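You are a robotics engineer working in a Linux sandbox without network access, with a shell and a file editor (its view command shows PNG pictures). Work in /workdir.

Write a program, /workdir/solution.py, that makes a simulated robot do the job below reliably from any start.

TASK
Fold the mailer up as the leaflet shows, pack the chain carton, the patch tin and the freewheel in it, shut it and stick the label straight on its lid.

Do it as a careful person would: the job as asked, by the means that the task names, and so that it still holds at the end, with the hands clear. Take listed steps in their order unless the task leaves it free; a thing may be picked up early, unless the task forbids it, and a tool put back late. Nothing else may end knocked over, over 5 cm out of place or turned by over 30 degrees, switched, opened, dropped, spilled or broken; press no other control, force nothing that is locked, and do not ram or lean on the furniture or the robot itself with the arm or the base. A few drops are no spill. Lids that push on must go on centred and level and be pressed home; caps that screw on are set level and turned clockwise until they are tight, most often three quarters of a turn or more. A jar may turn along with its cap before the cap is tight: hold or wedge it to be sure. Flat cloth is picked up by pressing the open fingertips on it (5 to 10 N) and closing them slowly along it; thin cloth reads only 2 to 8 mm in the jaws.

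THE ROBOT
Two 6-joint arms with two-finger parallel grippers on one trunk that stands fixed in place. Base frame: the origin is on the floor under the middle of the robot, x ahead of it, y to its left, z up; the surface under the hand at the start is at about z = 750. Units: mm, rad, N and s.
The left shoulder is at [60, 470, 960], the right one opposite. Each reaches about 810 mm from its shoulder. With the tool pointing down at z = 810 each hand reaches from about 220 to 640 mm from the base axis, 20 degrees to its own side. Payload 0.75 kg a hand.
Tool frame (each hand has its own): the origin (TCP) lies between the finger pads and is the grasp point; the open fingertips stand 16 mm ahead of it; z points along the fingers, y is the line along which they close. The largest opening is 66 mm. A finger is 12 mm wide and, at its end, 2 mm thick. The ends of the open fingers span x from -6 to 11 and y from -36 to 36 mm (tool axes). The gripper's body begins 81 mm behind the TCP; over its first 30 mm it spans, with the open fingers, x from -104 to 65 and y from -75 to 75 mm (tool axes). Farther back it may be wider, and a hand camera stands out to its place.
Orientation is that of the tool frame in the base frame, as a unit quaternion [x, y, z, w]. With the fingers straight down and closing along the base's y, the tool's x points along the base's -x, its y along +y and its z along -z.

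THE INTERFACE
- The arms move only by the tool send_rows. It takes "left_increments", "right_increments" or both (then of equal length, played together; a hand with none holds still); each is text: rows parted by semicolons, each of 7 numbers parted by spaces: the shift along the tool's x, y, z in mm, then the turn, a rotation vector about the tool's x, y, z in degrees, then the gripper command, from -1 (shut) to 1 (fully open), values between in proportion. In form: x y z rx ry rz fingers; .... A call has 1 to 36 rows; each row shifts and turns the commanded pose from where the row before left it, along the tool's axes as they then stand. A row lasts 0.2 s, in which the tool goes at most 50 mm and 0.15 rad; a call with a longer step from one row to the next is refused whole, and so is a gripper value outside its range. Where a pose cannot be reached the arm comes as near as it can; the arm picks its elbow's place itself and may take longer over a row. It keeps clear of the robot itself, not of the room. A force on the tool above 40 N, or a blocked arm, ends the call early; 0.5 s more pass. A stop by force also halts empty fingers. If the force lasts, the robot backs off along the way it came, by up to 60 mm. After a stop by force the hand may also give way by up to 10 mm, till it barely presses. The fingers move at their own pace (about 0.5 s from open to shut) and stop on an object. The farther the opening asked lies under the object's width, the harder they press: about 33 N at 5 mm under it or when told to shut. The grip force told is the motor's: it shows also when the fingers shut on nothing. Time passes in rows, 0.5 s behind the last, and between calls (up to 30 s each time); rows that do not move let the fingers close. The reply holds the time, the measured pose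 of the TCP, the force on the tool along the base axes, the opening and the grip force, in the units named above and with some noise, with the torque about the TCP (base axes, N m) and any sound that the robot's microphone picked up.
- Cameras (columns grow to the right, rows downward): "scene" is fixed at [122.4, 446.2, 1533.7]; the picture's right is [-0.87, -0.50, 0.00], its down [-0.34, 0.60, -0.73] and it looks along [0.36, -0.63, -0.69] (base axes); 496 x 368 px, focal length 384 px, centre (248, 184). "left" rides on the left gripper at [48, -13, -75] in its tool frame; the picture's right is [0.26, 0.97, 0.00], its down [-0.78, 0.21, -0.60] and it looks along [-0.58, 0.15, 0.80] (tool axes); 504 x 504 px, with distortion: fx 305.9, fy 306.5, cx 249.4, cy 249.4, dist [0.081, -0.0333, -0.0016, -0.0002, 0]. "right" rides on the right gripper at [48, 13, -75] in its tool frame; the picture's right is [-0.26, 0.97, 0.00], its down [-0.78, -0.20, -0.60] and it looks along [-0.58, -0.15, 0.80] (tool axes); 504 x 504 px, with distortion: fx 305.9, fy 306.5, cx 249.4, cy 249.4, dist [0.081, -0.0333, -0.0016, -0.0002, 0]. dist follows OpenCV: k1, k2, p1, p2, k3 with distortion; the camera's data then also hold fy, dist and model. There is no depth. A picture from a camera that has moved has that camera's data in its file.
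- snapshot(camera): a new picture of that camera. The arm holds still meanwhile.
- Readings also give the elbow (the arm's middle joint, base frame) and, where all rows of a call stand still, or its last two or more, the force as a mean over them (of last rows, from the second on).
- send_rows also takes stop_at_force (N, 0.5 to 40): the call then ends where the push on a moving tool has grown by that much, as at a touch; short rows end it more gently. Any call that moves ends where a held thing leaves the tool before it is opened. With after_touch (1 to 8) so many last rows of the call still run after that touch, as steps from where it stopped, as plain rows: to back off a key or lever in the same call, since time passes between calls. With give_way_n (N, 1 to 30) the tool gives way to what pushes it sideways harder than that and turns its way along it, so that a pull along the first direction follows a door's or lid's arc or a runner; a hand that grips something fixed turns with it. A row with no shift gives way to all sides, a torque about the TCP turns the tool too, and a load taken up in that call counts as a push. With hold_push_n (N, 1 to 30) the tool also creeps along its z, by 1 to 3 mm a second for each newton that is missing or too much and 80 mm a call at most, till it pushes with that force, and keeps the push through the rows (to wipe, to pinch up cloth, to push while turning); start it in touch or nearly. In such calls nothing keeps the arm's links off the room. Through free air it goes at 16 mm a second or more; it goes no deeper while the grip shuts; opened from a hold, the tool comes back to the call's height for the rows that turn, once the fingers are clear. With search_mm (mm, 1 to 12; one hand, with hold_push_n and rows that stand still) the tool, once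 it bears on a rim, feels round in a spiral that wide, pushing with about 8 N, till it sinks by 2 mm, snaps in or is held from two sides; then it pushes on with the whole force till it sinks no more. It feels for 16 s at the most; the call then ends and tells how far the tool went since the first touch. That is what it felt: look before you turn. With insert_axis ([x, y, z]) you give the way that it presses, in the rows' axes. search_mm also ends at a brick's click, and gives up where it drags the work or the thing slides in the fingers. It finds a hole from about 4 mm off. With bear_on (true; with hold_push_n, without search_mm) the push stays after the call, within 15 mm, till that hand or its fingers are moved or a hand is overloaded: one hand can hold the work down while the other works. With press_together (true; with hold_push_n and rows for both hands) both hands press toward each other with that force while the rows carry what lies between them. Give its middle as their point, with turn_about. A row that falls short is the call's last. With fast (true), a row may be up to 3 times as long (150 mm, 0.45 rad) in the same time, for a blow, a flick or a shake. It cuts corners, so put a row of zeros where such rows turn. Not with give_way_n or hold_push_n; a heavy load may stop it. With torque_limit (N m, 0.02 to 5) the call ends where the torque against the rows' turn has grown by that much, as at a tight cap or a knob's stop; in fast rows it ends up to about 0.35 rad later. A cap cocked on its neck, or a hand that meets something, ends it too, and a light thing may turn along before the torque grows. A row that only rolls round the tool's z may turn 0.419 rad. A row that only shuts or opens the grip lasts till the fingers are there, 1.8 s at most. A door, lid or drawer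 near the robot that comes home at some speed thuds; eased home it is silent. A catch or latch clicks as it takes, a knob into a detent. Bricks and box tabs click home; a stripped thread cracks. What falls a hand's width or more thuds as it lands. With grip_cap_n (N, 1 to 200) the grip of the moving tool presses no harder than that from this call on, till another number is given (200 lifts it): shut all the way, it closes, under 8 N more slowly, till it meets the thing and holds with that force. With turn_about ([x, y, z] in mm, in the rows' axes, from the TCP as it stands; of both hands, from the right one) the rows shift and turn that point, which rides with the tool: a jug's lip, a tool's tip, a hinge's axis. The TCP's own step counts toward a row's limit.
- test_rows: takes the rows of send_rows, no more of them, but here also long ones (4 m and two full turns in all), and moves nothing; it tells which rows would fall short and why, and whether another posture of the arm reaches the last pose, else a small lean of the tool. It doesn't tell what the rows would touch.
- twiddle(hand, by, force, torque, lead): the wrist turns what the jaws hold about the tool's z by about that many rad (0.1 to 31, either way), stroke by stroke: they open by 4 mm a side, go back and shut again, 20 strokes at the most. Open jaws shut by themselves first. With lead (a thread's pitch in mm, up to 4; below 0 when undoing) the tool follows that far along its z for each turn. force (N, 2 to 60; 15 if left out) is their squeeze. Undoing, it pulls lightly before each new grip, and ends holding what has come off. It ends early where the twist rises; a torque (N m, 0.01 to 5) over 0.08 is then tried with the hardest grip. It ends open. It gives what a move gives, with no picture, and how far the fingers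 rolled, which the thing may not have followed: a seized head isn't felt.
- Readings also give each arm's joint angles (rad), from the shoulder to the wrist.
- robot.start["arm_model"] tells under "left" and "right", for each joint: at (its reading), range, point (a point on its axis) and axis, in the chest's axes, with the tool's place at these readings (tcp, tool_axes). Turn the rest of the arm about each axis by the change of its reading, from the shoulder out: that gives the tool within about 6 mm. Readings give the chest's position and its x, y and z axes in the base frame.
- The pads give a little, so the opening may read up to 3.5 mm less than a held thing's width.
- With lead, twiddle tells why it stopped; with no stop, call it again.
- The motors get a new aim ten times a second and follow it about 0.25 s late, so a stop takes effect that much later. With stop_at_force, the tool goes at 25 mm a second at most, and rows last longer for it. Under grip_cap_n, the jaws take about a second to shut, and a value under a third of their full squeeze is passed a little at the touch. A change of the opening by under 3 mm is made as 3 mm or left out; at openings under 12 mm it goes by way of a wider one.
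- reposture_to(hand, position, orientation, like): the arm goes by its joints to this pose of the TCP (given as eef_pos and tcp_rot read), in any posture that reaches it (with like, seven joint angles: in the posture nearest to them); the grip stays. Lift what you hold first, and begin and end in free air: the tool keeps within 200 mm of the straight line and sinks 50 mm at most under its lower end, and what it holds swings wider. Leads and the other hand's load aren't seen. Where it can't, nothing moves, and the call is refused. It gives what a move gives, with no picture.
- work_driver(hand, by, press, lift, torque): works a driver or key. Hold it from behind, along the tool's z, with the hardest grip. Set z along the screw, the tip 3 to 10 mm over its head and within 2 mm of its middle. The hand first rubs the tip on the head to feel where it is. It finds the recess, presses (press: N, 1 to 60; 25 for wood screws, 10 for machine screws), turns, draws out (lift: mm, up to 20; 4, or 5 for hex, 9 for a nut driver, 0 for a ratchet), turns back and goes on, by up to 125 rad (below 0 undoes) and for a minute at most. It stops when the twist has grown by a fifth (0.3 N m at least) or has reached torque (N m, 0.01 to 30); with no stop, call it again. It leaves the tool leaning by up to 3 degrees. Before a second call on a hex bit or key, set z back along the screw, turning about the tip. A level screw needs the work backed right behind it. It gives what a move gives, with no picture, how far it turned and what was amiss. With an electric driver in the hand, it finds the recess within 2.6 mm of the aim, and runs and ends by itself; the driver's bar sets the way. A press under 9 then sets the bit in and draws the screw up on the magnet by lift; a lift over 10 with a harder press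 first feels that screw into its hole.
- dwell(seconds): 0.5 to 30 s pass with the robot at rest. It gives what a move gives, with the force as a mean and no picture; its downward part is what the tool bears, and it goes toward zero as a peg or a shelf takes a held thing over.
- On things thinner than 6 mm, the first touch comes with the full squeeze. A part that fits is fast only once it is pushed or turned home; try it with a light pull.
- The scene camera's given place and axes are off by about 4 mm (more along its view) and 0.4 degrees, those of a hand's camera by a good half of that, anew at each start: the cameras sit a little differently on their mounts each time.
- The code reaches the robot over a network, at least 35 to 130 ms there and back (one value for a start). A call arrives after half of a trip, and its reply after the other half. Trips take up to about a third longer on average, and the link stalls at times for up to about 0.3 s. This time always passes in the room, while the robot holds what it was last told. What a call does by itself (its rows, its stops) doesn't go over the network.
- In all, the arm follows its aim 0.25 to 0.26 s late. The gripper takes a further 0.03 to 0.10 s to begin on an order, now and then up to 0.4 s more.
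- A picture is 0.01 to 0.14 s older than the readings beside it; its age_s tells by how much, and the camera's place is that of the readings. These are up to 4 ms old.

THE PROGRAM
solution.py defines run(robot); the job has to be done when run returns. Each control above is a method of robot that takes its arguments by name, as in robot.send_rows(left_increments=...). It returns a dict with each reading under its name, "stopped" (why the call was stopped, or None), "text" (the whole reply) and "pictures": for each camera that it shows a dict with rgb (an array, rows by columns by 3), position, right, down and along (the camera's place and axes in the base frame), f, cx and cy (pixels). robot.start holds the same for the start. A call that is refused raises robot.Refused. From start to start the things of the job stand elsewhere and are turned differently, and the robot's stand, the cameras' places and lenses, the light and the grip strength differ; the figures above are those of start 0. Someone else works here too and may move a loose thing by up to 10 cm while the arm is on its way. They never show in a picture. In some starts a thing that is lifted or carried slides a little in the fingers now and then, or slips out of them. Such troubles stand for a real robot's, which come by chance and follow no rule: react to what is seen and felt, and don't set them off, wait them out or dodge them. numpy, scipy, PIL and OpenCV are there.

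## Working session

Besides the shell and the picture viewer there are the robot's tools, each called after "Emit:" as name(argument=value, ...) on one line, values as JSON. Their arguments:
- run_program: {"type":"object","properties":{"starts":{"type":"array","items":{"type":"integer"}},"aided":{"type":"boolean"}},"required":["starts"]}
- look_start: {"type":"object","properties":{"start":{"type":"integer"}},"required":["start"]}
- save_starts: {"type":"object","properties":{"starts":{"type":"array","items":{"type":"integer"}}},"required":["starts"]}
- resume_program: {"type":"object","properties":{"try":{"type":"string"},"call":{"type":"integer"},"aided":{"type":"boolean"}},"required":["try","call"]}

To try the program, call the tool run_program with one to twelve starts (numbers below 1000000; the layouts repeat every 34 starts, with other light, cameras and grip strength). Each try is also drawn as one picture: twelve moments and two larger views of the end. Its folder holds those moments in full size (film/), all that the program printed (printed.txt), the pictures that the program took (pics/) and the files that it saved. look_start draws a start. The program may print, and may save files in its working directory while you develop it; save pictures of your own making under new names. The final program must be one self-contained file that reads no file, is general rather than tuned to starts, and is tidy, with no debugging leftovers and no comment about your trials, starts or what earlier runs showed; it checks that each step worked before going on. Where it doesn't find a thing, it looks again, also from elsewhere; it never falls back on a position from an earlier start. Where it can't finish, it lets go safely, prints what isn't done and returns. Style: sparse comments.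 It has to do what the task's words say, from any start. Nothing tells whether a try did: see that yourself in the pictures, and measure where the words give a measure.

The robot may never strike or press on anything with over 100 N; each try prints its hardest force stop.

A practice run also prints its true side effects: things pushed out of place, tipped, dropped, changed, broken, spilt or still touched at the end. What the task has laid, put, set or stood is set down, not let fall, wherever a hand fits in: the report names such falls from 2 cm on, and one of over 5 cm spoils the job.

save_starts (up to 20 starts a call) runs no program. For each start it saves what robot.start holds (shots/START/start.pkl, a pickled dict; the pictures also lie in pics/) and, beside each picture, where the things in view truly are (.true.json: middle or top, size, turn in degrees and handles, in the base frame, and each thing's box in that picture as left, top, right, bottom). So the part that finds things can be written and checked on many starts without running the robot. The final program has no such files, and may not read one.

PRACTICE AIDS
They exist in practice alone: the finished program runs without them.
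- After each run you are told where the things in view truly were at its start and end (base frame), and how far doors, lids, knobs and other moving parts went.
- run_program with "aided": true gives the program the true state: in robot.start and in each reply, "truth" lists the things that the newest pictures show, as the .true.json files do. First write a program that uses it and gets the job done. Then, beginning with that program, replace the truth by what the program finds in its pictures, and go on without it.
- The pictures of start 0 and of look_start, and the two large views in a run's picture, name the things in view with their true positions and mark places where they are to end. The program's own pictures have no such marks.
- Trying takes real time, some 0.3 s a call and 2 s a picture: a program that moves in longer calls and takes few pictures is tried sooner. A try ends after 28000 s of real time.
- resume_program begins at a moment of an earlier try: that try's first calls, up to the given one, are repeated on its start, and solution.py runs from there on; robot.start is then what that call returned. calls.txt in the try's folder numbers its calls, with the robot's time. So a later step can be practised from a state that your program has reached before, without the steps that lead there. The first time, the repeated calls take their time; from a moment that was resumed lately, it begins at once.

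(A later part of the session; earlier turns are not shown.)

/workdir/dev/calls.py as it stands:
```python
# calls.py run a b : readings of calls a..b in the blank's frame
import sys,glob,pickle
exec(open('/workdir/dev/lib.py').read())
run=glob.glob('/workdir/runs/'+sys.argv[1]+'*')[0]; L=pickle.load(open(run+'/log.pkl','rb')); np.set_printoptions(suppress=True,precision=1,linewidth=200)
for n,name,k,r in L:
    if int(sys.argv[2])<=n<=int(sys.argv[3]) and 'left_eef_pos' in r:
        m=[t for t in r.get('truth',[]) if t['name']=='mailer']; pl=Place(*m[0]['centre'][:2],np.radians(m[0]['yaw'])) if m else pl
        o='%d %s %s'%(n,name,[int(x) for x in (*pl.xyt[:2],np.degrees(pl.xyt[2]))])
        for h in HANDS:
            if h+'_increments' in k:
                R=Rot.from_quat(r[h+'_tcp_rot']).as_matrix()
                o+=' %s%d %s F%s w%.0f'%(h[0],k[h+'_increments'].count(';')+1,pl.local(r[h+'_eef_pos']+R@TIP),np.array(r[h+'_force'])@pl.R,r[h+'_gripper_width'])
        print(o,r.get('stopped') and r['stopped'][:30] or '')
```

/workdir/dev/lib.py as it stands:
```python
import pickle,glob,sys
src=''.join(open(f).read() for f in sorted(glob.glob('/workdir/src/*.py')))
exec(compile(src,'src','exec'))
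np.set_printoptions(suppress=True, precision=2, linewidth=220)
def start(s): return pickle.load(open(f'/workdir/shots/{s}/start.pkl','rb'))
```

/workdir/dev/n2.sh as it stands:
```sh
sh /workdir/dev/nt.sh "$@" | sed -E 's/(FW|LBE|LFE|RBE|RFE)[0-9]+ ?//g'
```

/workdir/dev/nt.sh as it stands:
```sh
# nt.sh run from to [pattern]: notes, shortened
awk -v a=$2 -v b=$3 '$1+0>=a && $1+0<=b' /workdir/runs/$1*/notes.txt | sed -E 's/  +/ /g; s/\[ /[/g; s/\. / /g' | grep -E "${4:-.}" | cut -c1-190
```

```bash
cd /workdir && cat > dev/n3.sh <<'E'
sh /workdir/dev/nt.sh "$@" | sed -E 's/(FW|LBE|LFE|RBE|RFE|RIW|ROW|RWT|BW)[0-9]+ ?//g; s/stops so far.*//'
E
sh dev/n3.sh 103_start28 255 345; echo; sh dev/n3.sh 103_start22 255 330; python dev/calls.py 103_start22 258 266;  python dev/calls.py 103_start28 258 266
```

```text
259 == t758 v1 s0.17 err [-1 -1.5 -0.3] RT-8 RI+7 | [343 -32 751 y-88 t0] 
262 closed l [-203.2 -14.3 4.3] e[-7.6 0.7 1 ] F[-19 -6 16] w52 [343 -32 751 y-88 t0] 
263 pried l [-177.4 -13.2 50.7] e[1.4 1.8 2.4] F[-5 0 -4] w42 [344 -33 751 y-88 t0] LIW41 LWT14 
264 side l [-205 -14.4 17.9] e[-1.4 0.6 1.3] F[-7 -3 13] w58 [344 -33 751 y-88 t0] LIW18 
272 == t788 v2 s0.20 err [-0.5 -2 0.3] LI-17 RT-6 RI+7 | [344 -32 751 y-88 t0] LIW18 
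277 == t800 v1 s0.16 err [-1.5 6.5 -0.3] RT-6 RI+6 | [345 -35 752 y-88 t0] 
280 closed l [-202.9 -15.5 4 ] e[-7.3 -0.5 0.7] F[-19 -8 19] w49 [345 -36 752 y-88 t0] LIW11 LWT-2 
281 pried l [-173.7 -15.8 50.9] e[5.1 -0.8 2.6] F[0 0 0] w6 [346 -37 751 y-89 t0] LIW46 LOW7 LWT13 
282 side l [-205.2 -14.4 18.1] e[-1.7 0.6 1.5] F[-9 -5 18] w58 [346 -37 752 y-89 t0] LIW19 
290 == t830 v2 s0.20 err [0 -2 1.] LI-18 RT-5 RI+5 | [346 -37 751 y-89 t0] LIW19 
297 survey {'patch': (601, 298, 0), 'freew': (412, 310, 0), 'chain': (517, 263, 90)}
302 == t861 v1 s0.16 err [-1.5 7 0.5] RT-5 RI+5 | [347 -39 751 y-89 t0] 
305 closed l [-194.6 -16 4.1] e[1 -1 0.8] F[-10 -8 6] w42 [347 -39 752 y-89 t0] LIW14 
306 pried l [-171.8 -16.6 52.2] e[7.1 -1.6 3.9] F[1 -1 -5] w4 [347 -39 752 y-88 t0] LIW51 LOW6 LWT13 
307 side l [-205 -16.3 18.5] e[-1.4 -1.3 1.9] F[-4 -1 11] w58 [347 -38 752 y-89 t0] LIW22 
309 side l [-58.1 -16 64.4] e[-1.8 0.6 -0.6] F[-9 -4 2] w58 [347 -38 752 y-89 t0] 
317 == t906 v2 s0.17 err [0.5 -2 0.5] LI-16 RT-5 RI+5 | [347 -38 752 y-89 t0] LIW22 
324 == t919 v2 s0.21 err [0 -2.5 0.8] LI-16 RI+5 | [347 -38 752 y-89 t0] LIW22 
331 survey {'patch': (601, 299, 0), 'freew': (411, 311, 0), 'chain': (517, 265, 90)}
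336 == t950 v1 s0.17 err [0 -2.5 0 ] | [348 -42 751 y-88 t0] 
339 closed l [-197.5 -14.2 4.5] e[-1.9 0.8 1.2] F[-12 -7 10] w55 [348 -42 751 y-88 t0] LIW21 
340 pried l [-171.3 -16.1 51.5] e[7.6 -1.1 3.2] F[1 -1 -6] w2 [348 -41 754 y-88 t2] LIW52 LOW11 LWT13 
341 side l [-204.6 -14 18.2] e[-1 1 1.6] F[-2 -2 9] w58 [348 -41 752 y-89 t1] LIW23 

259 == t757 v1 s0.21 err [0 3.5 -0 ] | [344 -30 751 y-88 t0] 
262 closed l [-200.7 -14.8 4 ] e[-5.1 0.2 0.7] F[-17 -9 16] w55 [344 -30 751 y-88 t0] 
263 pried l [-178.5 -13.2 49.7] e[0.3 1.8 1.4] F[-6 -1 -3] w46 [345 -31 751 y-88 t0] LIW26 LWT20 
264 side l [-204.7 -15.3 17.7] e[-1.2 -0.3 1.1] F[-5 -4 12] w58 [345 -31 751 y-88 t0] LIW8 LWT4 
272 == t786 v2 s0.23 err [0 -2 -0.3] LI-7 | [345 -31 751 y-88 t0] LIW8 LWT4 
277 == t798 v1 s0.22 err [-0.5 4 -0 ] | [346 -32 751 y-88 t0] 
280 closed l [-194.6 -16.5 3.5] e[1 -1.5 0.2] F[-13 -8 8] w46 [346 -33 751 y-88 t0] LIW8 LWT4 
281 pried l [-173 -14.9 51.3] e[5.8 0.1 3 ] F[0 0 -1] w7 [346 -33 752 y-88 t0] LIW31 LOW12 LWT23 
282 side l [-203.2 -16.3 17.7] e[0.4 -1.3 1.1] F[-3 -3 9] w58 [346 -33 751 y-88 t0] LIW11 LWT7 
284 side l [-58.8 -11.8 69.7] e[-2.4 4.8 4.6] F[-10 -2 4] w59 [349 -35 751 y-89 t0] LIW20 LOW44 LWT103 
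292 == t843 v2 s0.13 err [-1 1.5 -0.8] LI-9 | [349 -35 751 y-89 t0] LIW14 
299 == t862 v2 s0.16 err [-0.5 -2 -0.3] FLAP-6 LT-57 LI-9 | [348 -35 751 y-89 t0] LIW14 LWT61 
306 survey {'patch': (386, 300, 0), 'freew': (485, 282, 0), 'chain': (576, 215, 99)}
311 == t893 v1 s0.14 err [-0.5 1.5 -0.8] | [348 -37 751 y-89 t0] 
314 closed l [-191.9 -15.8 3.4] e[3.7 -0.8 0.1] F[-4 -2 4] w38 [348 -37 751 y-89 t0] LIW14 LOW18 LWT61 
315 pried l [-173.8 -15.7 49.7] e[5 -0.6 1.4] F[-2 0 -4] w0 [348 -37 751 y-89 t0] LIW14 LOW18 LWT61 
316 side l [-203.7 -15.3 17.6] e[-0.1 -0.3 0.9] F[-5 -4 12] w58 [348 -37 751 y-89 t0] LIW14 LOW21 LWT61 
318 side l [-60.2 -12.2 64.5] e[-3.9 4.5 -0.6] F[-12 -4 5] w59 [348 -37 751 y-89 t0] LIW22 LOW30 
326 == t938 v2 s0.13 err [-1 1.5 -0.5] LID-5 LI-9 | [349 -37 751 y-89 t0] LIW14 
260 send_rows [344, -30, -88] l17 [-212.   -13.5   18.5] F[1.6 1.4 3.4] w58 
261 send_rows [344, -30, -88] l5 [-211.9  -13.3    6.6] F[ 0.3  0.3 19.5] w58 
262 send_rows [344, -30, -88] l7 [-209.   -12.6    6.4] F[-17.1  -9.2  15.6] w55 
263 send_rows [345, -31, -88] l21 [-188.   -12.7   52.3] F[-6.2 -1.1 -2.8] w46 
264 send_rows [345, -31, -88] l8 [-205.1   -3.3   27.1] F[-4.7 -3.8 12.1] w58 
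265 send_rows [345, -31, -88] l36 [-201.9   -0.8   27.1] F[ 2.9  2.9 -2.1] w58 stopped in row 4 (left hand): 
266 send_rows [345, -31, -88] l8 [-240.1   -3.3   68.8] F[ 4.7  5.6 -5.6] w66 
260 send_rows [343, -32, -88] l17 [-207.6  -12.5   17.3] F[1.2 1.9 3. ] w58 
261 send_rows [343, -32, -88] l5 [-207.3  -12.6    4.3] F[ 0.1  0.5 13.1] w58 
262 send_rows [343, -32, -88] l7 [-207.6  -11.7    4. ] F[-19.1  -6.   15.9] w52 
263 send_rows [344, -33, -88] l21 [-183.1  -11.6   50.2] F[-4.7 -0.2 -3.9] w42 
264 send_rows [344, -33, -88] l8 [-203.   -10.1   21.3] F[-7.1 -2.5 13.4] w58 
265 send_rows [344, -32, -88] l36 [-198.4   -7.8   22.7] F[ 2.4  4.1 -0.4] w58 stopped in row 4 (left hand): 
266 send_rows [344, -32, -88] l8 [-236.8   -8.5   64.1] F[ 5.2  6.4 -4.5] w66 
```

```bash
cd /workdir && for r in 3 9 16 17 12; do echo $r; sh dev/n3.sh 103_start$r 200 345 'closed l|pried l|side l' | tail -4; done;  for r in 3 9 16 17 12 5 8 20 22 28; do sh dev/n2.sh 103_start$r 190 345 'pried r|side r' | tail -3 | sed -E 's/\[3[0-9]+ [^]]*\]//' | tr '\n' '|' | cut -c1-260; echo; done
```

```text
3
262 closed l [-196.5 -14.5 4.6] e[-0.9 0.5 1.3] F[-9 -2 9] w50 [345 -36 751 y-89 t0] 
263 pried l [-176.3 -13.9 52.3] e[2.6 1.1 4 ] F[-3 1 -3] w41 [346 -37 751 y-89 t0] LIW28 LWT24 
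264 side l [-204.1 -15.2 18.4] e[-0.5 -0.2 1.8] F[-5 -3 12] w58 [346 -37 751 y-89 t0] LIW10 LWT7 
266 side l [-55.2 -12.3 79.3] e[1.1 4.3 14.2] F[-19 -9 19] w60 [346 -37 751 y-89 t0] LIW2 LOW91 LWT50 
9
267 closed l [-198.1 -14 3.9] e[-2.5 1 0.6] F[-13 -3 10] w50 [360 -33 751 y-89 t0] 
268 pried l [-176.2 -13.7 49.7] e[2.6 1.3 1.4] F[-4 -1 -6] w36 [361 -34 751 y-89 t0] LIW16 LOW12 LWT22 
269 side l [-203.6 -15.7 17.9] e[-0 -0.7 1.2] F[-4 -3 11] w58 [361 -34 752 y-89 t0] LIW4 LWT8 
271 side l [-61.4 -13.3 63.7] e[-5.1 3.3 -1.3] F[-15 -4 4] w59 [362 -34 751 y-90 t0] LIW4 LOW90 LWT8 
16
256 closed l [-198.5 -15.4 4.6] e[-2.8 -0.3 1.3] F[-12 -7 10] w52 [351 -25 751 y-92 t0] 
257 pried l [-179.5 -14.7 50.6] e[-0.7 0.3 2.3] F[-8 -2 -1] w51 [351 -25 751 y-92 t0] LIW31 LWT15 
258 side l [-205.1 -17.4 18.2] e[-1.6 -2.4 1.6] F[-1 0 6] w58 [351 -25 751 y-92 t0] LIW10 
260 side l [-64.3 -15.2 61.9] e[-7.9 1.4 -3.1] F[-16 -7 5] w59 [351 -26 751 y-92 t0] LIW12 LOW90 LWT2 
17
264 closed l [-197.8 -13.2 3.5] e[-2.2 1.8 0.3] F[-12 -6 8] w51 [335 -23 751 y-92 t0] 
265 pried l [-176.3 -12.1 52.6] e[2.5 2.9 4.3] F[-3 0 -5] w37 [336 -24 752 y-92 t0] LIW22 LOW6 LWT26 
266 side l [-203.4 -14.1 17.5] e[0.2 0.9 0.9] F[-1 0 6] w58 [335 -24 751 y-92 t0] LIW7 LWT8 
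268 side l [-63.6 -10.5 64.2] e[-7.3 6.1 -0.8] F[-17 -5 5] w59 [337 -25 751 y-93 t0] LIW8 LOW90 LWT9 
12
303 closed l [-196 -12.8 4.3] e[-0.4 2.2 1 ] F[-12 -7 6] w50 [327 -26 751 y-91 t0] 
304 pried l [-178.8 -11.5 50.4] e[0 3.6 2.1] F[-6 0 -2] w47 [327 -26 751 y-91 t0] LIW25 LWT21 
305 side l [-204.1 -13.4 19.4] e[-0.6 1.6 2.8] F[2 1 3] w58 [327 -26 751 y-91 t0] LIW6 LWT4 
307 side l [-61.5 -10.2 66.7] e[-5.1 6.5 1.7] F[-14 -4 5] w60 [328 -27 751 y-92 t0] LIW9 LOW90 LWT7 
207 pried r [179.1 -14.7 49.1] e[0.3 0.3 0.8] F[9 -3 -1] w52  RIW29 RWT16 |208 side r [201.4 -15.2 15.4] e[-0.3 -0.2 1.8] F[3 -3 14] w58  RIW9 |210 side r [63.5 -15.9 62.6] e[7.1 0.7 -2.5] F[16 -7 7] w59  RIW10 ROW91 RWT3 |

212 pried r [179.8 -14 50.3] e[1 1 2.] F[9 -4 -1] w50  RIW33 RWT14 |213 side r [201 -15.3 14.8] e[-0.7 -0.3 1.2] F[3 -2 11] w58  RIW11 |215 side r [64.5 -13.2 63.1] e[8.2 3.4 -1.9] F[17 -6 5] w60  RIW13 ROW91 |

198 pried r [183 -14.4 50.2] e[4.2 0.7 1.9] F[15 -7 3] w57  RIW33 RWT10 |199 side r [201.9 -14.7 15.7] e[0.2 0.3 2.1] F[4 -1 14] w58  RIW17 |201 side r [65.6 -13.3 61.2] e[9.3 3.4 -3.9] F[19 -8 7] w60  RIW19 ROW91 |

209 pried r [181.3 -16.7 50.1] e[2.5 -1.7 1.8] F[13 -6 3] w53  RIW34 RWT11 |210 side r [200.5 -16.3 14.9] e[-1.2 -1.3 1.3] F[1 0 7] w58  RIW12 |212 side r [64.2 -15.8 62 ] e[7.8 0.8 -3 ] F[19 -7 7] w60  RIW14 ROW91 |

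230 pried r [176.1 -14.1 51.6] e[-2.7 0.9 3.3] F[3 1 -4] w43  RIW42 ROW2 RWT14 |231 side r [201.7 -16 14.6] e[-0 -1 0.9] F[-1 -1 6] w58  RIW18 |233 side r [65.9 -13.4 63.3] e[9.6 3.2 -1.7] F[18 -7 7] w60  RIW18 ROW91 |

207 pried r [180.7 -14.4 48.7] e[1.9 0.6 0.4] F[9 -5 0] w51  RIW30 RWT15 |208 side r [203.1 -13.9 14.5] e[1.4 1.1 0.9] F[0 0 6] w58  RIW9 |210 side r [65 -14.8 61.5] e[8.6 1.9 -3.5] F[17 -7 7] w59  RIW11 ROW91 RWT2 |

208 pried r [182.7 -12.2 51.9] e[3.9 2.9 3.6] F[15 -7 8] w42  RIW44 RWT5 stops so far: 1, the hardest at 40 N|209 side r [200.1 -13.7 14.8] e[-1.6 1.3 1.1] F[2 -1 9] w58  RIW18 stops so far: 1, the hardest at 40 N|211 side r [63.9 -13.1 61.8] e[7.6 3.5 -3.3] F

220 pried r [184.8 -14.3 49.2] e[5.9 0.7 0.9] F[13 -5 2] w58  RIW29 RWT12 |221 side r [201.5 -14.8 15.9] e[-0.2 0.2 2.2] F[2 -2 11] w58  RIW15 |223 side r [67.6 -13.6 61.5] e[11.3 3.1 -3.5] F[18 -7 6] w60  RIW16 ROW91 |

207 pried r [179.2 -14 49.6] e[0.4 1 1.3] F[8 -3 0] w54  RIW32 RWT14 |208 side r [201.4 -14.3 14.9] e[-0.3 0.7 1.3] F[3 -4 12] w58  RIW11 |210 side r [64.3 -13.5 63.3] e[7.9 3.1 -1.8] F[16 -7 8] w60  RIW12 ROW91 |

207 pried r [178.6 -14.1 50.9] e[-0.2 0.9 2.6] F[7 -3 -3] w51  RIW30 RWT18 |208 side r [201.4 -15.6 15 ] e[-0.3 -0.6 1.4] F[-1 2 4] w58  RIW10 RWT4 |210 side r [64.1 -15.5 63.3] e[7.7 1.2 -1.7] F[17 -8 7] w59  RIW11 ROW91 RWT5 |
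```

```bash
cd /workdir && cat src/e_eye.py | sed -n '/^class Edges/,$p'; sh dev/n3.sh 103_start12 310 415
```

```text
class Edges:
    """Scores how well an outline in the room lies on the edges in a view."""

    def __init__(self, view, blur=1.0):
        self.pic, self.pose = view.pic, view.pose
        blue, warmth = view.logs[..., 2], view.logs[..., 0] - view.logs[..., 2]
        hand = ((warmth < .2) & (blue < np.log(105))).astype(np.uint8)
        hand = cv2.dilate(cv2.morphologyEx(hand, cv2.MORPH_OPEN, np.ones((7, 7), np.uint8)), np.ones((7, 7), np.uint8))
        self.usable = (view.free * (1 - hand)).astype(np.float32)
        self.slopes = np.dstack([g for x in (blue, 1.5 * warmth) for g in np.gradient(cv2.GaussianBlur(x, (0, 0), blur))]) * blur ** .7

    def score(self, points, along):
        """For arrays (candidate, point, xyz), the score of each point."""
        px = project(self.pic, points, self.pose)
        t = project(self.pic, points + along, self.pose) - px
        t /= np.linalg.norm(t, axis=-1, keepdims=True) + 1e-9
        g = sample(self.slopes, px)
        across = np.hypot(g[..., 0] * t[..., 0] - g[..., 1] * t[..., 1], g[..., 2] * t[..., 0] - g[..., 3] * t[..., 1])
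        lengthwise = np.hypot(g[..., 0] * t[..., 1] + g[..., 1] * t[..., 0], g[..., 2] * t[..., 1] + g[..., 3] * t[..., 0])
        return (across / (across + 2 * lengthwise + .03) - .25) * sample(self.usable, px)


def fit_place(edges, place, folds, names, reach, turn, step):
    """The mailer's best place within a reach and a turn of the given one, and the mean score of the edges in view."""
    k = int(reach / step)
    shifts = np.c_[grid(*[np.arange(-k, k + 1) * step] * 2).reshape(-1, 2), np.zeros((2 * k + 1) ** 2)]
    outlines = []
    for e in edges:
        points, along, seen = visible_edges(e.pose[0], place, folds, names)
        outlines.append((e, points[seen] - place.origin, along[seen]))
    best = -np.inf, place, 0
    for a in np.arange(-int(turn / step * 2), int(turn / step * 2) + 1) * step / 2:
        R = rot(EZ, a).T
        scores = np.hstack([e.score(place.origin + shifts[:, None] + points @ R, along @ R) for e, points, along in outlines])
        i = scores.sum(1).argmax()
        if scores[i].sum() > best[0]:
            best = scores[i].sum(), Place(*(place.xyt + [*shifts[i, :2], np.radians(a)])), scores[i].sum() / ((scores[i] != 0).sum() + 10)
    return best[1:]


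def outline_score(edges, place, folds):
    """How much of the mailer's outline shows in the views; lines that fall together in a picture count once."""
    total = 0
    for e in edges:
        points, along, seen = visible_edges(e.pose[0], place, folds, PANELS)
        points, along = np.vstack([(points + along * d)[seen] for d in (-2, 0, 2)]), np.vstack([along[seen]] * 3)
        _, cell, count = np.unique(project(e.pic, points, e.pose) // 3 @ [1, 20000], return_inverse=True, return_counts=True)
        total += (e.score(points[None], along)[0] / count[cell]).sum()
    return total


def track(views, place, folds, loose, reach):
    """Fit the mailer's place and its loose folds, starting from what is expected; also gives how well the whole fits."""
    coarse, rough, fine = ([Edges(view, blur) for view in views] for blur in (4, 2, 1))
    firm = [name for name in PANELS if not any(name in carried_by(other) for other in loose)]
    if reach > 12:
        place = fit_place(coarse, place, folds, firm, reach, 30, 6)[0]
    place = fit_place(rough, place, folds, firm, 12, 6, 3)[0]
    place = fit_place(fine, place, folds, firm, 3, 1.5, 1)[0]
    found = dict(folds)
    for edges in (rough, rough, fine):
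        for name in filter(loose.__contains__, PANELS):
            angles = found[name] + np.arange(-3, 4) if edges is fine else np.arange(*FOLD_RANGES[name.split()[-1]], 3)
            found[name] = max(angles, key=lambda a: outline_score(edges, place, {**found, name: a}) - min(abs(a - folds[name]) / 5, 4))
    place, score = fit_place(fine, place, found, PANELS, 2, 1, .5)
    return place, found, score
315 == t902 v2 s0.14 err [-1.5 -1.4 -0.5] LID-6 | [329 -27 751 y-92 t0] LIW9 
317 upright l [-134.3 1.5 87.5] e[-2.7 3 2.3] F[-7 -4 2] w56 [329 -27 751 y-92 t0] LIW12 LOW80 LWT10 
318 curl l [-105.1 -1.8 58.3] e[-1.3 -0.4 1.2] F[2 -1 9] w56 [329 -27 751 y-92 t0] LIW19 LOW89 LWT91 
320 curl l [-89.2 3 43.2] e[0.7 4.7 6 ] F[-4 -2 4] w53 [329 -27 751 y-92 t0] LIW32 LOW90 LWT98 
322 squeezed l [-87 -1.1 23.7] e[-0 2.9 4.7] F[5 1 -3] w19 [328 -26 752 y-91 t0] LIW84 LOW89 LWT83 
333 == t954 v4 s0.16 err [0 -1.4 -1 ] LO-6 LT+14 LI+65 | [326 -29 751 y-91 t0] LIW42 LOW51 LWT58 
338 == t968 v1 s0.15 err [-2 -12.4 -1 ] LID-8 | [326 -30 751 y-91 t0] 
351 == t995 v4 s0.14 err [-0.5 -2.4 -1.3] LID-5 LI+102 | [333 -40 751 y-93 t0] LIW5 LWT72 
358 survey {'patch': (478, 261, 0), 'freew': (384, 242, 0), 'chain': (538, 195, 31)}
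366 == t1043 v2 s0.08 err [-0.5 0.6 -1.3] LID-5 LB-12 | [333 -43 751 y-93 t0] 
377 == t1068 v4 s0.14 err [-0.5 -2.4 -0.3] LID-5 LI+102 | [330 -46 751 y-94 t0] LIW5 LWT72 
384 survey {'patch': (478, 261, 0), 'freew': (384, 243, 0), 'chain': (538, 196, 31)}
397 == t1127 v2 s0.18 err [0 -1.9 0.2] LO-6 LI+103 | [328 -24 751 y-91 t0] LIW5 LOW42 LWT72 
397 centred r [231.1 14.7 156.8] e[-1.5 -1 3.8] F[0 -1 2] w66 [328 -24 751 y-91 t0] LIW5 LOW42 LWT72 
405 == t1143 v2 s0.11 err [-1 -3.9 -1 ] LID-6 | [329 -26 751 y-90 t0] 
407 regained l [-78.4 6.6 47.8] e[-3 5.4 3.7] F[-11 -4 4] w41 [330 -27 751 y-91 t0] LIW-11 LOW90 LWT40 
409 curl l [-91.4 -0.8 37.3] e[-1.5 0.9 0.1] F[7 4 -4] w54 [330 -27 751 y-91 t0] LIW-3 LOW66 LWT58 
411 squeezed l [-84.7 1.5 30.6] e[2.3 5.5 11.6] F[6 3 6] w42 [330 -27 751 y-91 t0] LIW-4 LOW79 LWT62 
412 low l [-82.9 2.1 30.5] e[5.1 6.1 16.5] F[-2 -3 26] w42 [330 -27 751 y-91 t0] LIW-8 LOW80 LWT64 
413 low l [-82.8 2.2 29.6] e[5.2 6.3 19.6] F[-3 -4 25] w42 [330 -27 751 y-91 t0] LIW-31 LOW79 LWT85 
```

```bash
cd /workdir && wc -l src/*.py && cat src/f_fold.py
```

```text
  221 src/a_core.py
  118 src/b_flat.py
  226 src/c_bot.py
   88 src/d_box.py
  182 src/e_eye.py
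  388 src/f_fold.py
  146 src/g_lid.py
  244 src/h_pack.py
  162 src/i_label.py
  189 src/j_job.py
 1964 total


HAND = {-1: 'left', 1: 'right'}
FRONT, BACK = -1, 1
PARK = .35, 0, 1.7, 0, 1.45, .35
FIRST_VIEWS = {
    'left': ((.79, .12, 1.96, .93, 1.02, .01), (.78, .78, .78, .32, 1.78, -.96), (1.14, .32, 1.78, -1.17, .69, -.86), (1.14, .51, 1.28, .17, 1.23, 1.03)),
    'right': ((.03, -.11, 2.16, .83, 1.47, .01), (1.17, .47, 1.31, -.73, 1.7, -.91), (1.18, .59, .99, 0, 1.37, 1.77), (.05, 0, 2.17, 1.24, .71, 1.88))}
CLOSE_VIEWS = ((.15, .33, 2.05, 1.28, .89, 2.06), (.81, .79, .95, .11, 1.36, 2.78), (1.43, .33, 1.72, -.66, .69, 2.82),
               (1.42, .43, 1.68, -.86, 1.61, -.43), (.55, .63, 1.69, 1.15, 1.1, -.43))
STAND_BY, SECOND_VIEW = (.28, .24, 1.89, .67, 1.34, -1.15), (.59, -.12, 1.96, .72, 1.21, 0)


class Folder(Bot):
    """Strokes on the mailer. Side s is 1 for the right and -1 for the left; u counts outwards on that side."""

    def __init__(self, robot):
        super().__init__(robot)
        self.box, self.folds = None, dict.fromkeys(PANELS, 0.0)
        self.squeezed, self.rolled = {1: False, -1: False}, {1: False, -1: False}

    def at(self, s, u, v, z):
        return self.box((s * u, v, z))

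    def towards(self, s, u, v, z):
        return self.box.R @ vec(s * u, v, z)

    def tool(self, s, out, back, roll):
        """Fingers down and closing along u, rolled about the vertical, the wrist leaning outwards and backwards."""
        return self.box.R @ expm(np.radians(vec(-back, s * out, 0))) @ rot(EZ, s * roll) @ frame(-EZ, -EX)

    def finger(self, s, u, v, z, R, opening, which=1):
        """The hand's pose that puts the tip of its outer (1) or inner (-1) finger at a point."""
        across = R[:, 1] * np.sign(R[:, 1] @ self.towards(s, which, 0, 0))
        return self.at(s, u, v, z) - across * opening / 2, R, opening

    def do(self, s, way, speed=5, rest=0, cap=None):
        self.move(speed, rest=rest, options=cap and {'grip_cap_n': cap}, **{HAND[s]: way})

    def reach(self, s, pose, height, avoid=None):
        self.hop(height, avoid, **{HAND[s]: pose})

    def stand_by(self, *sides, height=150):
        self.hop(height, **{HAND[s]: (*self.arms[HAND[s]].true(vec(*STAND_BY))[:2], 66) for s in sides})

    def sense(self, *sides, height=150, loose=()):
        """Look where the mailer is and how far its loose parts stand up. What is unexpected gets a look from elsewhere."""
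        loose = [*loose] + [name for name, is_loose in (
            ('back', self.folds['back'] and not self.rolled[1]), ('lid', self.folds['back']),
            ('flap', self.folds['back'] and self.folds['lid'] < 80)) if is_loose]
        self.stand_by(*sides, height=height)
        views = [self.look(HAND[s]) for s in sides]
        place, folds, score = track(views, self.box, self.folds, loose, 12)
        if score < .14 or any(abs(folds[name] - self.folds[name]) > 12 for name in loose):
            self.swing(**{HAND[s]: [SECOND_VIEW] for s in sides})
            views += [self.look(HAND[s]) for s in sides]
            self.swing(**{HAND[s]: [STAND_BY] for s in sides})
            place, folds, score = track(views, self.box, self.folds, loose, 12)
        if score < .14:
            place, folds, score = max((place, folds, score), track(views, self.box, self.folds, loose, 114), key=lambda fit: fit[2])
        self.score, self.views = score, len(views)
        if score < .09:
            raise Failed('the mailer is not to be seen')
        self.box, self.folds = place, folds
        return views

    def check(self, name, least, *sides, height=150, also=()):
        views = self.sense(*sides, height=height, loose=(name, *also))
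        if self.folds[name] < least:
            raise Failed('the %s has sprung back' % name)
        return views

    def check_pinch(self, s):
        if not 1.2 < self.arms[HAND[s]].width < 14:
            raise Failed('the card is not between the fingers')

    def leaning(self, s, p):
        """Fingers pointing away from the shoulder as far as it takes to reach a point on the table."""
        out = (p - self.arms[HAND[s]].points[0]) * [1, 1, 0]
        tilt = np.interp(np.linalg.norm(out), (540, 620, 700), (12, 28, 47))
        return frame(unit(out) * sind(tilt) - EZ * cosd(tilt), np.cross(EZ, out))

    def from_shoulder(self, s, p):
        return np.linalg.norm(p[..., :2] - self.arms[HAND[s]].points[0, :2], axis=-1)

    def hold(self, s, u, v, lean, z=5, push=15):
        """Press the card to the table with the shut fingers."""
        p, arm = self.at(s, u, v, z), self.arms[HAND[s]]
        distance = np.linalg.norm(arm.aim[0] - p)
        if distance > 8 or not arm.push.any():
            self.reach(s, (p + 12 * EZ, self.tool(s, *lean), 0), 25 if distance < 90 else 150 if self.folds['right outer'] else 110)
            self.do(s, [(p,), (None, None, None, -push * EZ)], 8)

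    def pry(self, s, u, v, radius, lift, roll, lean):
        """Lift an edge off the table: the outer finger closes on it with a light, steady push and rises."""
        def pose(z, out=0):
            R = self.tool(s, 8.5 + lean * max(z, 0) / lift, 0, roll)
            return self.finger(s, u + out - radius + np.sqrt(radius ** 2 - z ** 2), v, z + level, R, 58)[:2]

        arm, inwards, level = self.arms[HAND[s]], self.towards(s, -1, 0, 0), 0
        self.do(s, [(*pose(8, 8), 58, 0 * EZ), pose(-1, 8), (None, None, None, -4 * EZ)], 6)
        level = max(arm.pose[0][2] - arm.aim[0][2] - 3, 0)
        self.do(s, [(*pose(-1), 0, 4 * inwards - 3 * EZ)], 3, rest=4, cap=4)
        self.note('closed')
        self.do(s, [(None, None, None, 4 * inwards)] + [pose(z) for z in (0, 1, 2, 3, 4, 5.5, 7, 9, *range(11, lift + 1, 3))], 5)
        self.note('pried')

    def stand_up(self, s, u, v, radius, lift, roll, grip):
        """Stand a flat panel upright by its outer edge and pinch it."""
        def beside(z):
            return self.finger(s, u + 8, v, z, self.tool(s, 8.5, 0, roll), 58)

        self.reach(s, beside(12), 80)
        self.pry(s, u, v, radius, lift, roll, 0)
        for attempt in range(3):
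            self.do(s, [(*beside(lift - 3), 0 * EZ)], 8)
            self.pry(s, u, v, radius, lift, roll, 9)
            self.do(s, [(*self.finger(s, u - .58 * radius, v, lift, self.tool(s, 16, 0, roll), 40)[:2], None, 0 * EZ), grip], 4, rest=4)
            self.note('stood')
            if self.arms[HAND[s]].width < 25:
                self.do(s, [(None, None, 9), (None,), (None, None, 0)], rest=4, cap=200)
                if self.arms[HAND[s]].width > 1.2:
                    return
            self.do(s, [(self.at(s, u - 25, v, 75), None, 58), beside(70)], 15)
        raise Failed('the card does not come up')

    def stand_ear(self, s, end, lean):
        R = self.tool(s, 0, lean, 180)
        grip, ear = self.on_ear(s, end, 0, 90, R), self.folds[HAND[s] + (' back ear' if end == BACK else ' front ear')]
        if ear < 55:
            return self.stand_up(s, 142.5, end * 84, 52, 23, 165, grip)
        p = self.on_ear(s, end, 0, ear, R)[0]
        self.reach(s, (p + 45 * EZ, R, 50), 90)
        self.do(s, [(p,), (*grip, 0)], 8, rest=4)
        self.check_pinch(s)

    def fold_back_ear(self, s):
        self.hold(-s, 0, 82, (30, 13, -115))
        self.stand_ear(s, BACK, 0)
        self.hold(-s, 47, 20, (32, -1, -119))
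        tips = (93, 32, 2), (80, 30, 5), (66, 22, 8), (57, 14, 8), (54, 8, 8)
        way = [self.finger(s, u, 84, z, self.tool(s, out, 0, 180), 36) for u, z, out in tips]
        self.do(s, way + [(None, None, None, -6 * EZ)], 7)
        self.wait(6)
        self.note('pressed')
        self.do(s, [(*way[3], 0 * EZ), way[2], way[1], self.finger(s, 110, 84, 45, self.tool(s, 0, 0, 180), 66)], 15)
        self.folds[HAND[s] + ' back ear'] = 102
        self.check(HAND[s] + ' back ear', 82, 1, -1, height=100)

    def on_ear(self, s, end, wall, ear, R, r=26, l=41):
        """The hand's place for a pinch r from the wall's crease and l from the ear's."""
        n = l * sind(ear)
        p = self.at(s, 90 + l * cosd(ear), end * (56.5 + r * cosd(wall) - n * sind(wall)), 1.3 + r * sind(wall) + n * cosd(wall))
        return p + 5 * R[:, 2], R

    def raise_front(self):
        """Swing the front wall up by its pinched ear, which a downward push holds past halfway, and open the ear again."""
        self.hold(1, 20, -76, (35, 12, -112))
        self.stand_ear(-1, FRONT, -20)
        self.hold(1, 30, -25, (35, 10, -125))
        way = []
        for wall in range(10, 91, 10):
            R = self.tool(-1, 0, np.interp(wall, (0, 45, 60, 90), (-20, 25, 25, 0)), 180)
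            up, inwards = np.interp(wall, (10, 25, 40, 60, 90), (2, 1, -2, -8, -10)), np.interp(wall, (10, 40, 60, 90), (1, 4, 3, 0))
            way.append((*self.on_ear(-1, FRONT, wall, 90, R), 0, self.towards(-1, 0, inwards, up)))
        self.do(-1, way, 5)
        self.note('raise')
        self.do(-1, [(*self.on_ear(-1, FRONT, 90, ear, self.tool(-1, 0, 0, ear + 90)), 0, -9 * max(sind(ear), 0) * EZ)
                     for ear in range(75, -46, -15)], 8)
        self.wait(2)
        self.do(-1, [(None, None, 50)], rest=2)
        self.folds.update({'front': 50, 'left front ear': -8})
        self.check('front', 33, 1, -1, height=120, also=['left front ear'])

    def overfold_front(self):
        """Card springs back, so the wall is held well past upright for a while."""
        def pose(wall, off=0):
            if wall < 90:
                v, z = -63 * cosd(wall) - np.interp(wall, (55, 90), (20, 3)), 63 * sind(wall) - 26
            else:
                v, z = -43 * cosd(wall) - 3 * sind(wall), 1.3 + 43 * sind(wall) - 3 * cosd(wall)
            return self.at(-1, -9, v - 56.5 - off, z), self.tool(-1, *(np.interp(wall, (60, 97), x) for x in ((23, 31), (19, 12), (5, -89)))), 0

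        self.hold(1, 55, 26, (25, 0, -85))
        start = np.clip(self.folds['front'], 48, 70)
        self.reach(-1, pose(start, 16), 100)
        self.do(-1, [(*pose(a), self.towards(-1, 0, sind(a), cosd(a)) * a / 30) for a in np.linspace(start, 156, 13)], 6)
        self.wait(15)
        self.note('over')
        self.do(-1, [(*pose(a), 0 * EZ) for a in (139, 122, 105, 97)] + [(pose(70)[0],)], 10)
        self.folds.update({'front': 90, 'left front ear': -12, 'right front ear': -24})
        self.check('front', 80, 1, -1, height=120, also=['left front ear', 'right front ear'])

    def fold_front_ear(self, s):
        name = HAND[s] + ' front ear'
        self.hold(-s, 66, 23, (31, 7, -82))
        poses = [self.on_ear(s, FRONT, 89, ear, self.tool(s, 0, 0, max(ear, -12) - 90), 38, 38) for ear in np.linspace(self.folds[name], 163, 12)]
        self.reach(s, (*poses[0], 46), 90)
        self.do(s, [(None, None, 0)], rest=4)
        self.check_pinch(s)
        self.do(s, poses[1:], 8)
        self.wait(10)
        self.note('ear over')
        self.do(s, [self.on_ear(s, FRONT, 89, ear, self.tool(s, 0, 0, ear - 90), 38, 38) for ear in (148, 133, 118, 104)] + [(None, None, 36)], 12, rest=1)
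        self.folds[name] = 92
        self.check(name, 72, 1, -1, height=120, also=['front', HAND[-s] + ' front ear'])

    def about_back(self, pose, angle):
        crease, Q = self.at(1, 0, 56.5, 1.3), rot(self.box.R[:, 0], angle)
        return crease + Q @ (pose[0] - crease), Q @ pose[1]

    def raise_back(self):
        """Turn the back wall up by its left ear. The wrist has room for some 45 degrees at a time, so it takes new grips.
        Gives the pose that holds the wall firmly upright."""
        wall = min(self.folds['back'], 85)
        for i, (ear, r) in enumerate(((76, 39), (76, 37), (88, 33))[np.searchsorted((12, 22), wall):]):
            R = rot(self.towards(-1, 0, -1, 0), 90 - ear) @ self.tool(-1, 0, min(15 + wall, 60), 180)
            p, R = grip = self.about_back((self.on_ear(-1, BACK, 0, ear, R, r, 39)[0], R), wall)
            p, turn = p + self.towards(-1, -1, 0, 0) * 39 * sind(self.folds['left back ear'] - ear) / 2, min(47, 87 - wall)
            if not i:
                self.reach(-1, (p - 25 * R[:, 2], R, 44), 80 + wall)
            self.do(-1, [(p, R, 44, 0 * EZ), (*grip, 0)], 8, rest=4)
            self.note('pinched')
            self.check_pinch(-1)
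            self.do(-1, [(*self.about_back(grip, a), 0, -3 * EZ) for a in np.linspace(0, turn, 7)[1:]], 5, rest=1)
            self.note('turned')
            if ear < 80:
                self.wait(8)
                self.do(-1, [(*self.about_back(grip, 35), 0, 0 * EZ), (None, None, 44)], 8, rest=2)
                wall = self.folds['back'] = (wall + 34) / 2
                self.folds['left back ear'] = 84
                self.note('free')
        R = self.about_back(grip, min(turn, np.interp(self.box.origin[0], (325, 350), (34, 47))))[1]
        self.do(-1, [(self.about_back(grip, 91 - wall)[0], R, None, -16 * EZ)], 4, rest=2)
        self.note('stop')
        firm = (*self.arms['left'].aim, None, -18 * EZ)
        self.do(-1, [(*self.about_back(self.arms['left'].pose, -5), None, -8 * EZ)], rest=2)
        self.folds['back'] = 86
        self.note('eased')
        return firm

    def lift_side(self, s):
        """Kink a side so that its edge stays off the table, then get a finger under it and swing it up."""
        def tip(angle, r, out, back=0):
            return self.finger(s, 93.3 + r * cosd(angle), -15, r * sind(angle), self.tool(s, out, back, 0), 58)

        lean = 28 if s == 1 else 35
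        if self.rolled[-s]:
            self.steady_by_side(-s)
        else:
            self.hold(-s, 66, 23, (31, 7, -82))
        self.reach(s, tip(5, 139, 8.5), 80 + 2 * self.folds[HAND[s] + ' outer'])
        self.pry(s, 224.3, -15, 66, 44, 0, 0)
        self.do(s, [(*tip(17, 136, 10), 0 * EZ), tip(6, 138, 24), tip(0, 134, lean)], 7, cap=200)
        self.note('side')
        way = [tip(*x) for x in ((0, 125, lean), (4, 122, lean), (11, 121, lean), (25, 121, 32), (45, 121, 32), (60, 119, 32),
                                 (63, 90, 32, -5), (66, 60, 28, -14), (80, 58, 22, -21), (99, 58, 16, -24))]
        self.do(s, way, 5)
        self.note('side')
        self.wait(4)
        self.do(s, way[-2:-4:-1] + [tip(52, 85, 32, -5), tip(42, 145, 34), (self.at(s, 195, -20, 150), None, 66)], 12)
        self.folds.update({HAND[s] + ' outer': 48, HAND[s] + ' top': 3, HAND[s] + ' inner': 5})
        self.check(HAND[s] + ' outer', 34, *[s] if self.rolled[-s] else [s, -s])

    def inner_finger(self, s, tips):
        return [self.finger(s, u, -2, z, self.tool(s, out, -12, 180), w, -1) for u, z, out, w in tips]

    def upright_side(self, s):
        way = self.inner_finger(s, [(u, z, 10, 56) for u, z in ((218, 50), (194, 70), (168, 93), (141, 106), (116, 104), (104, 90))])
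        self.reach(s, way[0], 150)
        self.do(s, way[1:], 7)
        self.note('upright')

    def curl_side(self, s, angles):
        """Bend the wall's top over, pushing close to its crease, or the weaker crease beyond would give instead."""
        way = [(*self.inner_finger(s, [(93.3 - 17 * sind(a), 64.3 + 17 * cosd(a), 12, 56)])[0], self.towards(s, -cosd(a), 0, -sind(a)) * 7)
               for a in angles]
        self.do(s, way, 3)
        self.note('curl')

    def regain_side(self, s):
        """A rolled wall that was let go springs half open: push it upright and bring the inner finger down on it."""
        way = [self.finger(s, u, -2, z, self.tool(s, out, -12, 170), w) for u, z, out, w in (
            (150, 44, 22, 64), (134, 40, 22, 62), (120, 46, 22, 54), (106, 51, 22, 48), (94, 52, 20, 42), (94, 52, 8, 40), (95, 42, 4, 40))]
        self.reach(s, way[0], 150)
        self.do(s, way[1:], 4)
        self.note('regained')

    def roll_side(self, s):
        way = self.inner_finger(s, [(71, 52, 10, 56), (63, 40, 6, 54), (62, 28, 3, 50), (66, 18, 0, 40)])
        self.do(s, [(*way[0], -4 * EZ), (*way[1], 0 * EZ)][self.squeezed[s]:], 4)
        self.wait(6)
        self.note('curl')
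        self.do(s, way[2:], 6)
        self.do(s, [(self.at(s, u, -4, z), None, w) for u, z, w in ((84, 17, 30), (85, 18, 22), (87, 19, 14))], 1.2, rest=2)
        self.squeezed[s] = True
        self.folds.update({HAND[s] + ' outer': 90, HAND[s] + ' top': 72, HAND[s] + ' inner': 108, HAND[s] + ' front ear': 90, HAND[s] + ' back ear': 90})
        self.note('squeezed')

    def shove(self, s, force):
        """A firm push down, which may well end in a stop by force."""
        with suppress(Failed):
            self.do(s, [(None, None, None, -force * EZ)], rest=3)
        self.note('push')

    def click_tabs(self, s):
        """Pinch the rolled wall at its foot and slide down to start the tabs, then press them home from above."""
        R = self.tool(s, 0, -12, 180)
        for force in (33, 36, 38):
            for z in (14, 10):
                self.do(s, [(None, None, 24, 0 * EZ), (None,), (self.at(s, 88, -4, z), R), (None, None, 0)], rest=5)
                self.note('low')
            self.check_pinch(s)
            self.shove(s, force)
            self.do(s, [(None, None, None, 0 * EZ), (None, None, 24), (None,), (self.at(s, 89, -4, 80),), (None, None, 0), (None,), (None,)], 12)
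            self.do(s, [(self.at(s, 88, -4, 68),)], 4)
            self.shove(s, force - 2)
            self.do(s, [(None, None, None, 0 * EZ), (self.at(s, 89, -4, 80),), (None, None, 24), (None,)], 12)
            if self.locked(s):
                return
        raise Failed('the tabs do not click')

    def locked(self, s):
        """Two clicks tell that both tabs of a side are home."""
        if self.clicks > 1:
            self.rolled[s] = True
            self.folds.update({'front': 90, 'back': 90, HAND[s] + ' outer': 90, HAND[s] + ' top': 86, HAND[s] + ' inner': 94})
        return self.rolled[s]

    def hold_side(self, s, height=150, push=8):
        self.reach(s, (self.at(s, 90, -30, 80), self.tool(s, 0, -15, 180), 30), height)
        self.do(s, [(self.at(s, 90, -20, 38),), (None, None, 0), (None,), (None,), (None,), (None, None, None, -push * EZ)], 12)
        self.check_pinch(s)

    def steady_by_side(self, s):
        if self.arms[HAND[s]].opening:
            self.hold_side(s)
            self.sense(-s)

    def free_side(self, s):
        self.do(s, [(None, None, None, 0 * EZ), (None, None, 30), (None,), (self.at(s, 90, -32, 85),)], 12)

    def roll_right_side(self):
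        """The back wall has to be held up till the rolled side locks its ear."""
        if self.locked(1):
            return
        held = self.folds['back'] < 50
        if held:
            self.hold(1, 45, 4, (15, -15, 177))
        firm = self.raise_back()
        if held:
            self.do(1, [(None, None, None, 0 * EZ), (self.at(1, 52, 3, 50),), (self.at(1, 100, -16, 135),)], 15)
        self.check('back', 72, 1, also=['right outer'])
        if self.squeezed[1]:
            self.do(-1, [(*self.about_back(firm, -1), None, -15 * EZ)], rest=2)
            self.regain_side(1)
        else:
            self.upright_side(1)
            self.do(-1, [firm], rest=2)
            self.curl_side(1, (-12, 15, 35, 55))
            self.do(-1, [(*self.about_back(firm, -2), None, -12 * EZ)], rest=1)
            self.curl_side(1, (75, 95))
        self.roll_side(1)
        self.click_tabs(1)
        self.hold_side(1, 80)
        self.do(-1, [(None, None, None, 0 * EZ), (None, None, 30)], rest=3)
        p, R = self.arms['left'].aim
        self.do(-1, [(p - 50 * R[:, 2],), (self.at(-1, 130, -25, 100),)], 15)
        self.sense(-1)

    def roll_left_side(self):
        if self.locked(-1):
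            return
        self.steady_by_side(1)
        if self.squeezed[-1]:
            self.regain_side(-1)
        else:
            self.upright_side(-1)
            self.curl_side(-1, (-12, 15, 35, 55, 75, 95))
        self.roll_side(-1)
        self.click_tabs(-1)
        self.sense(-1)

    def wait(self, seconds):
        self.update(self.robot.dwell(seconds=seconds))

    def note(self, tag):
        pass
```

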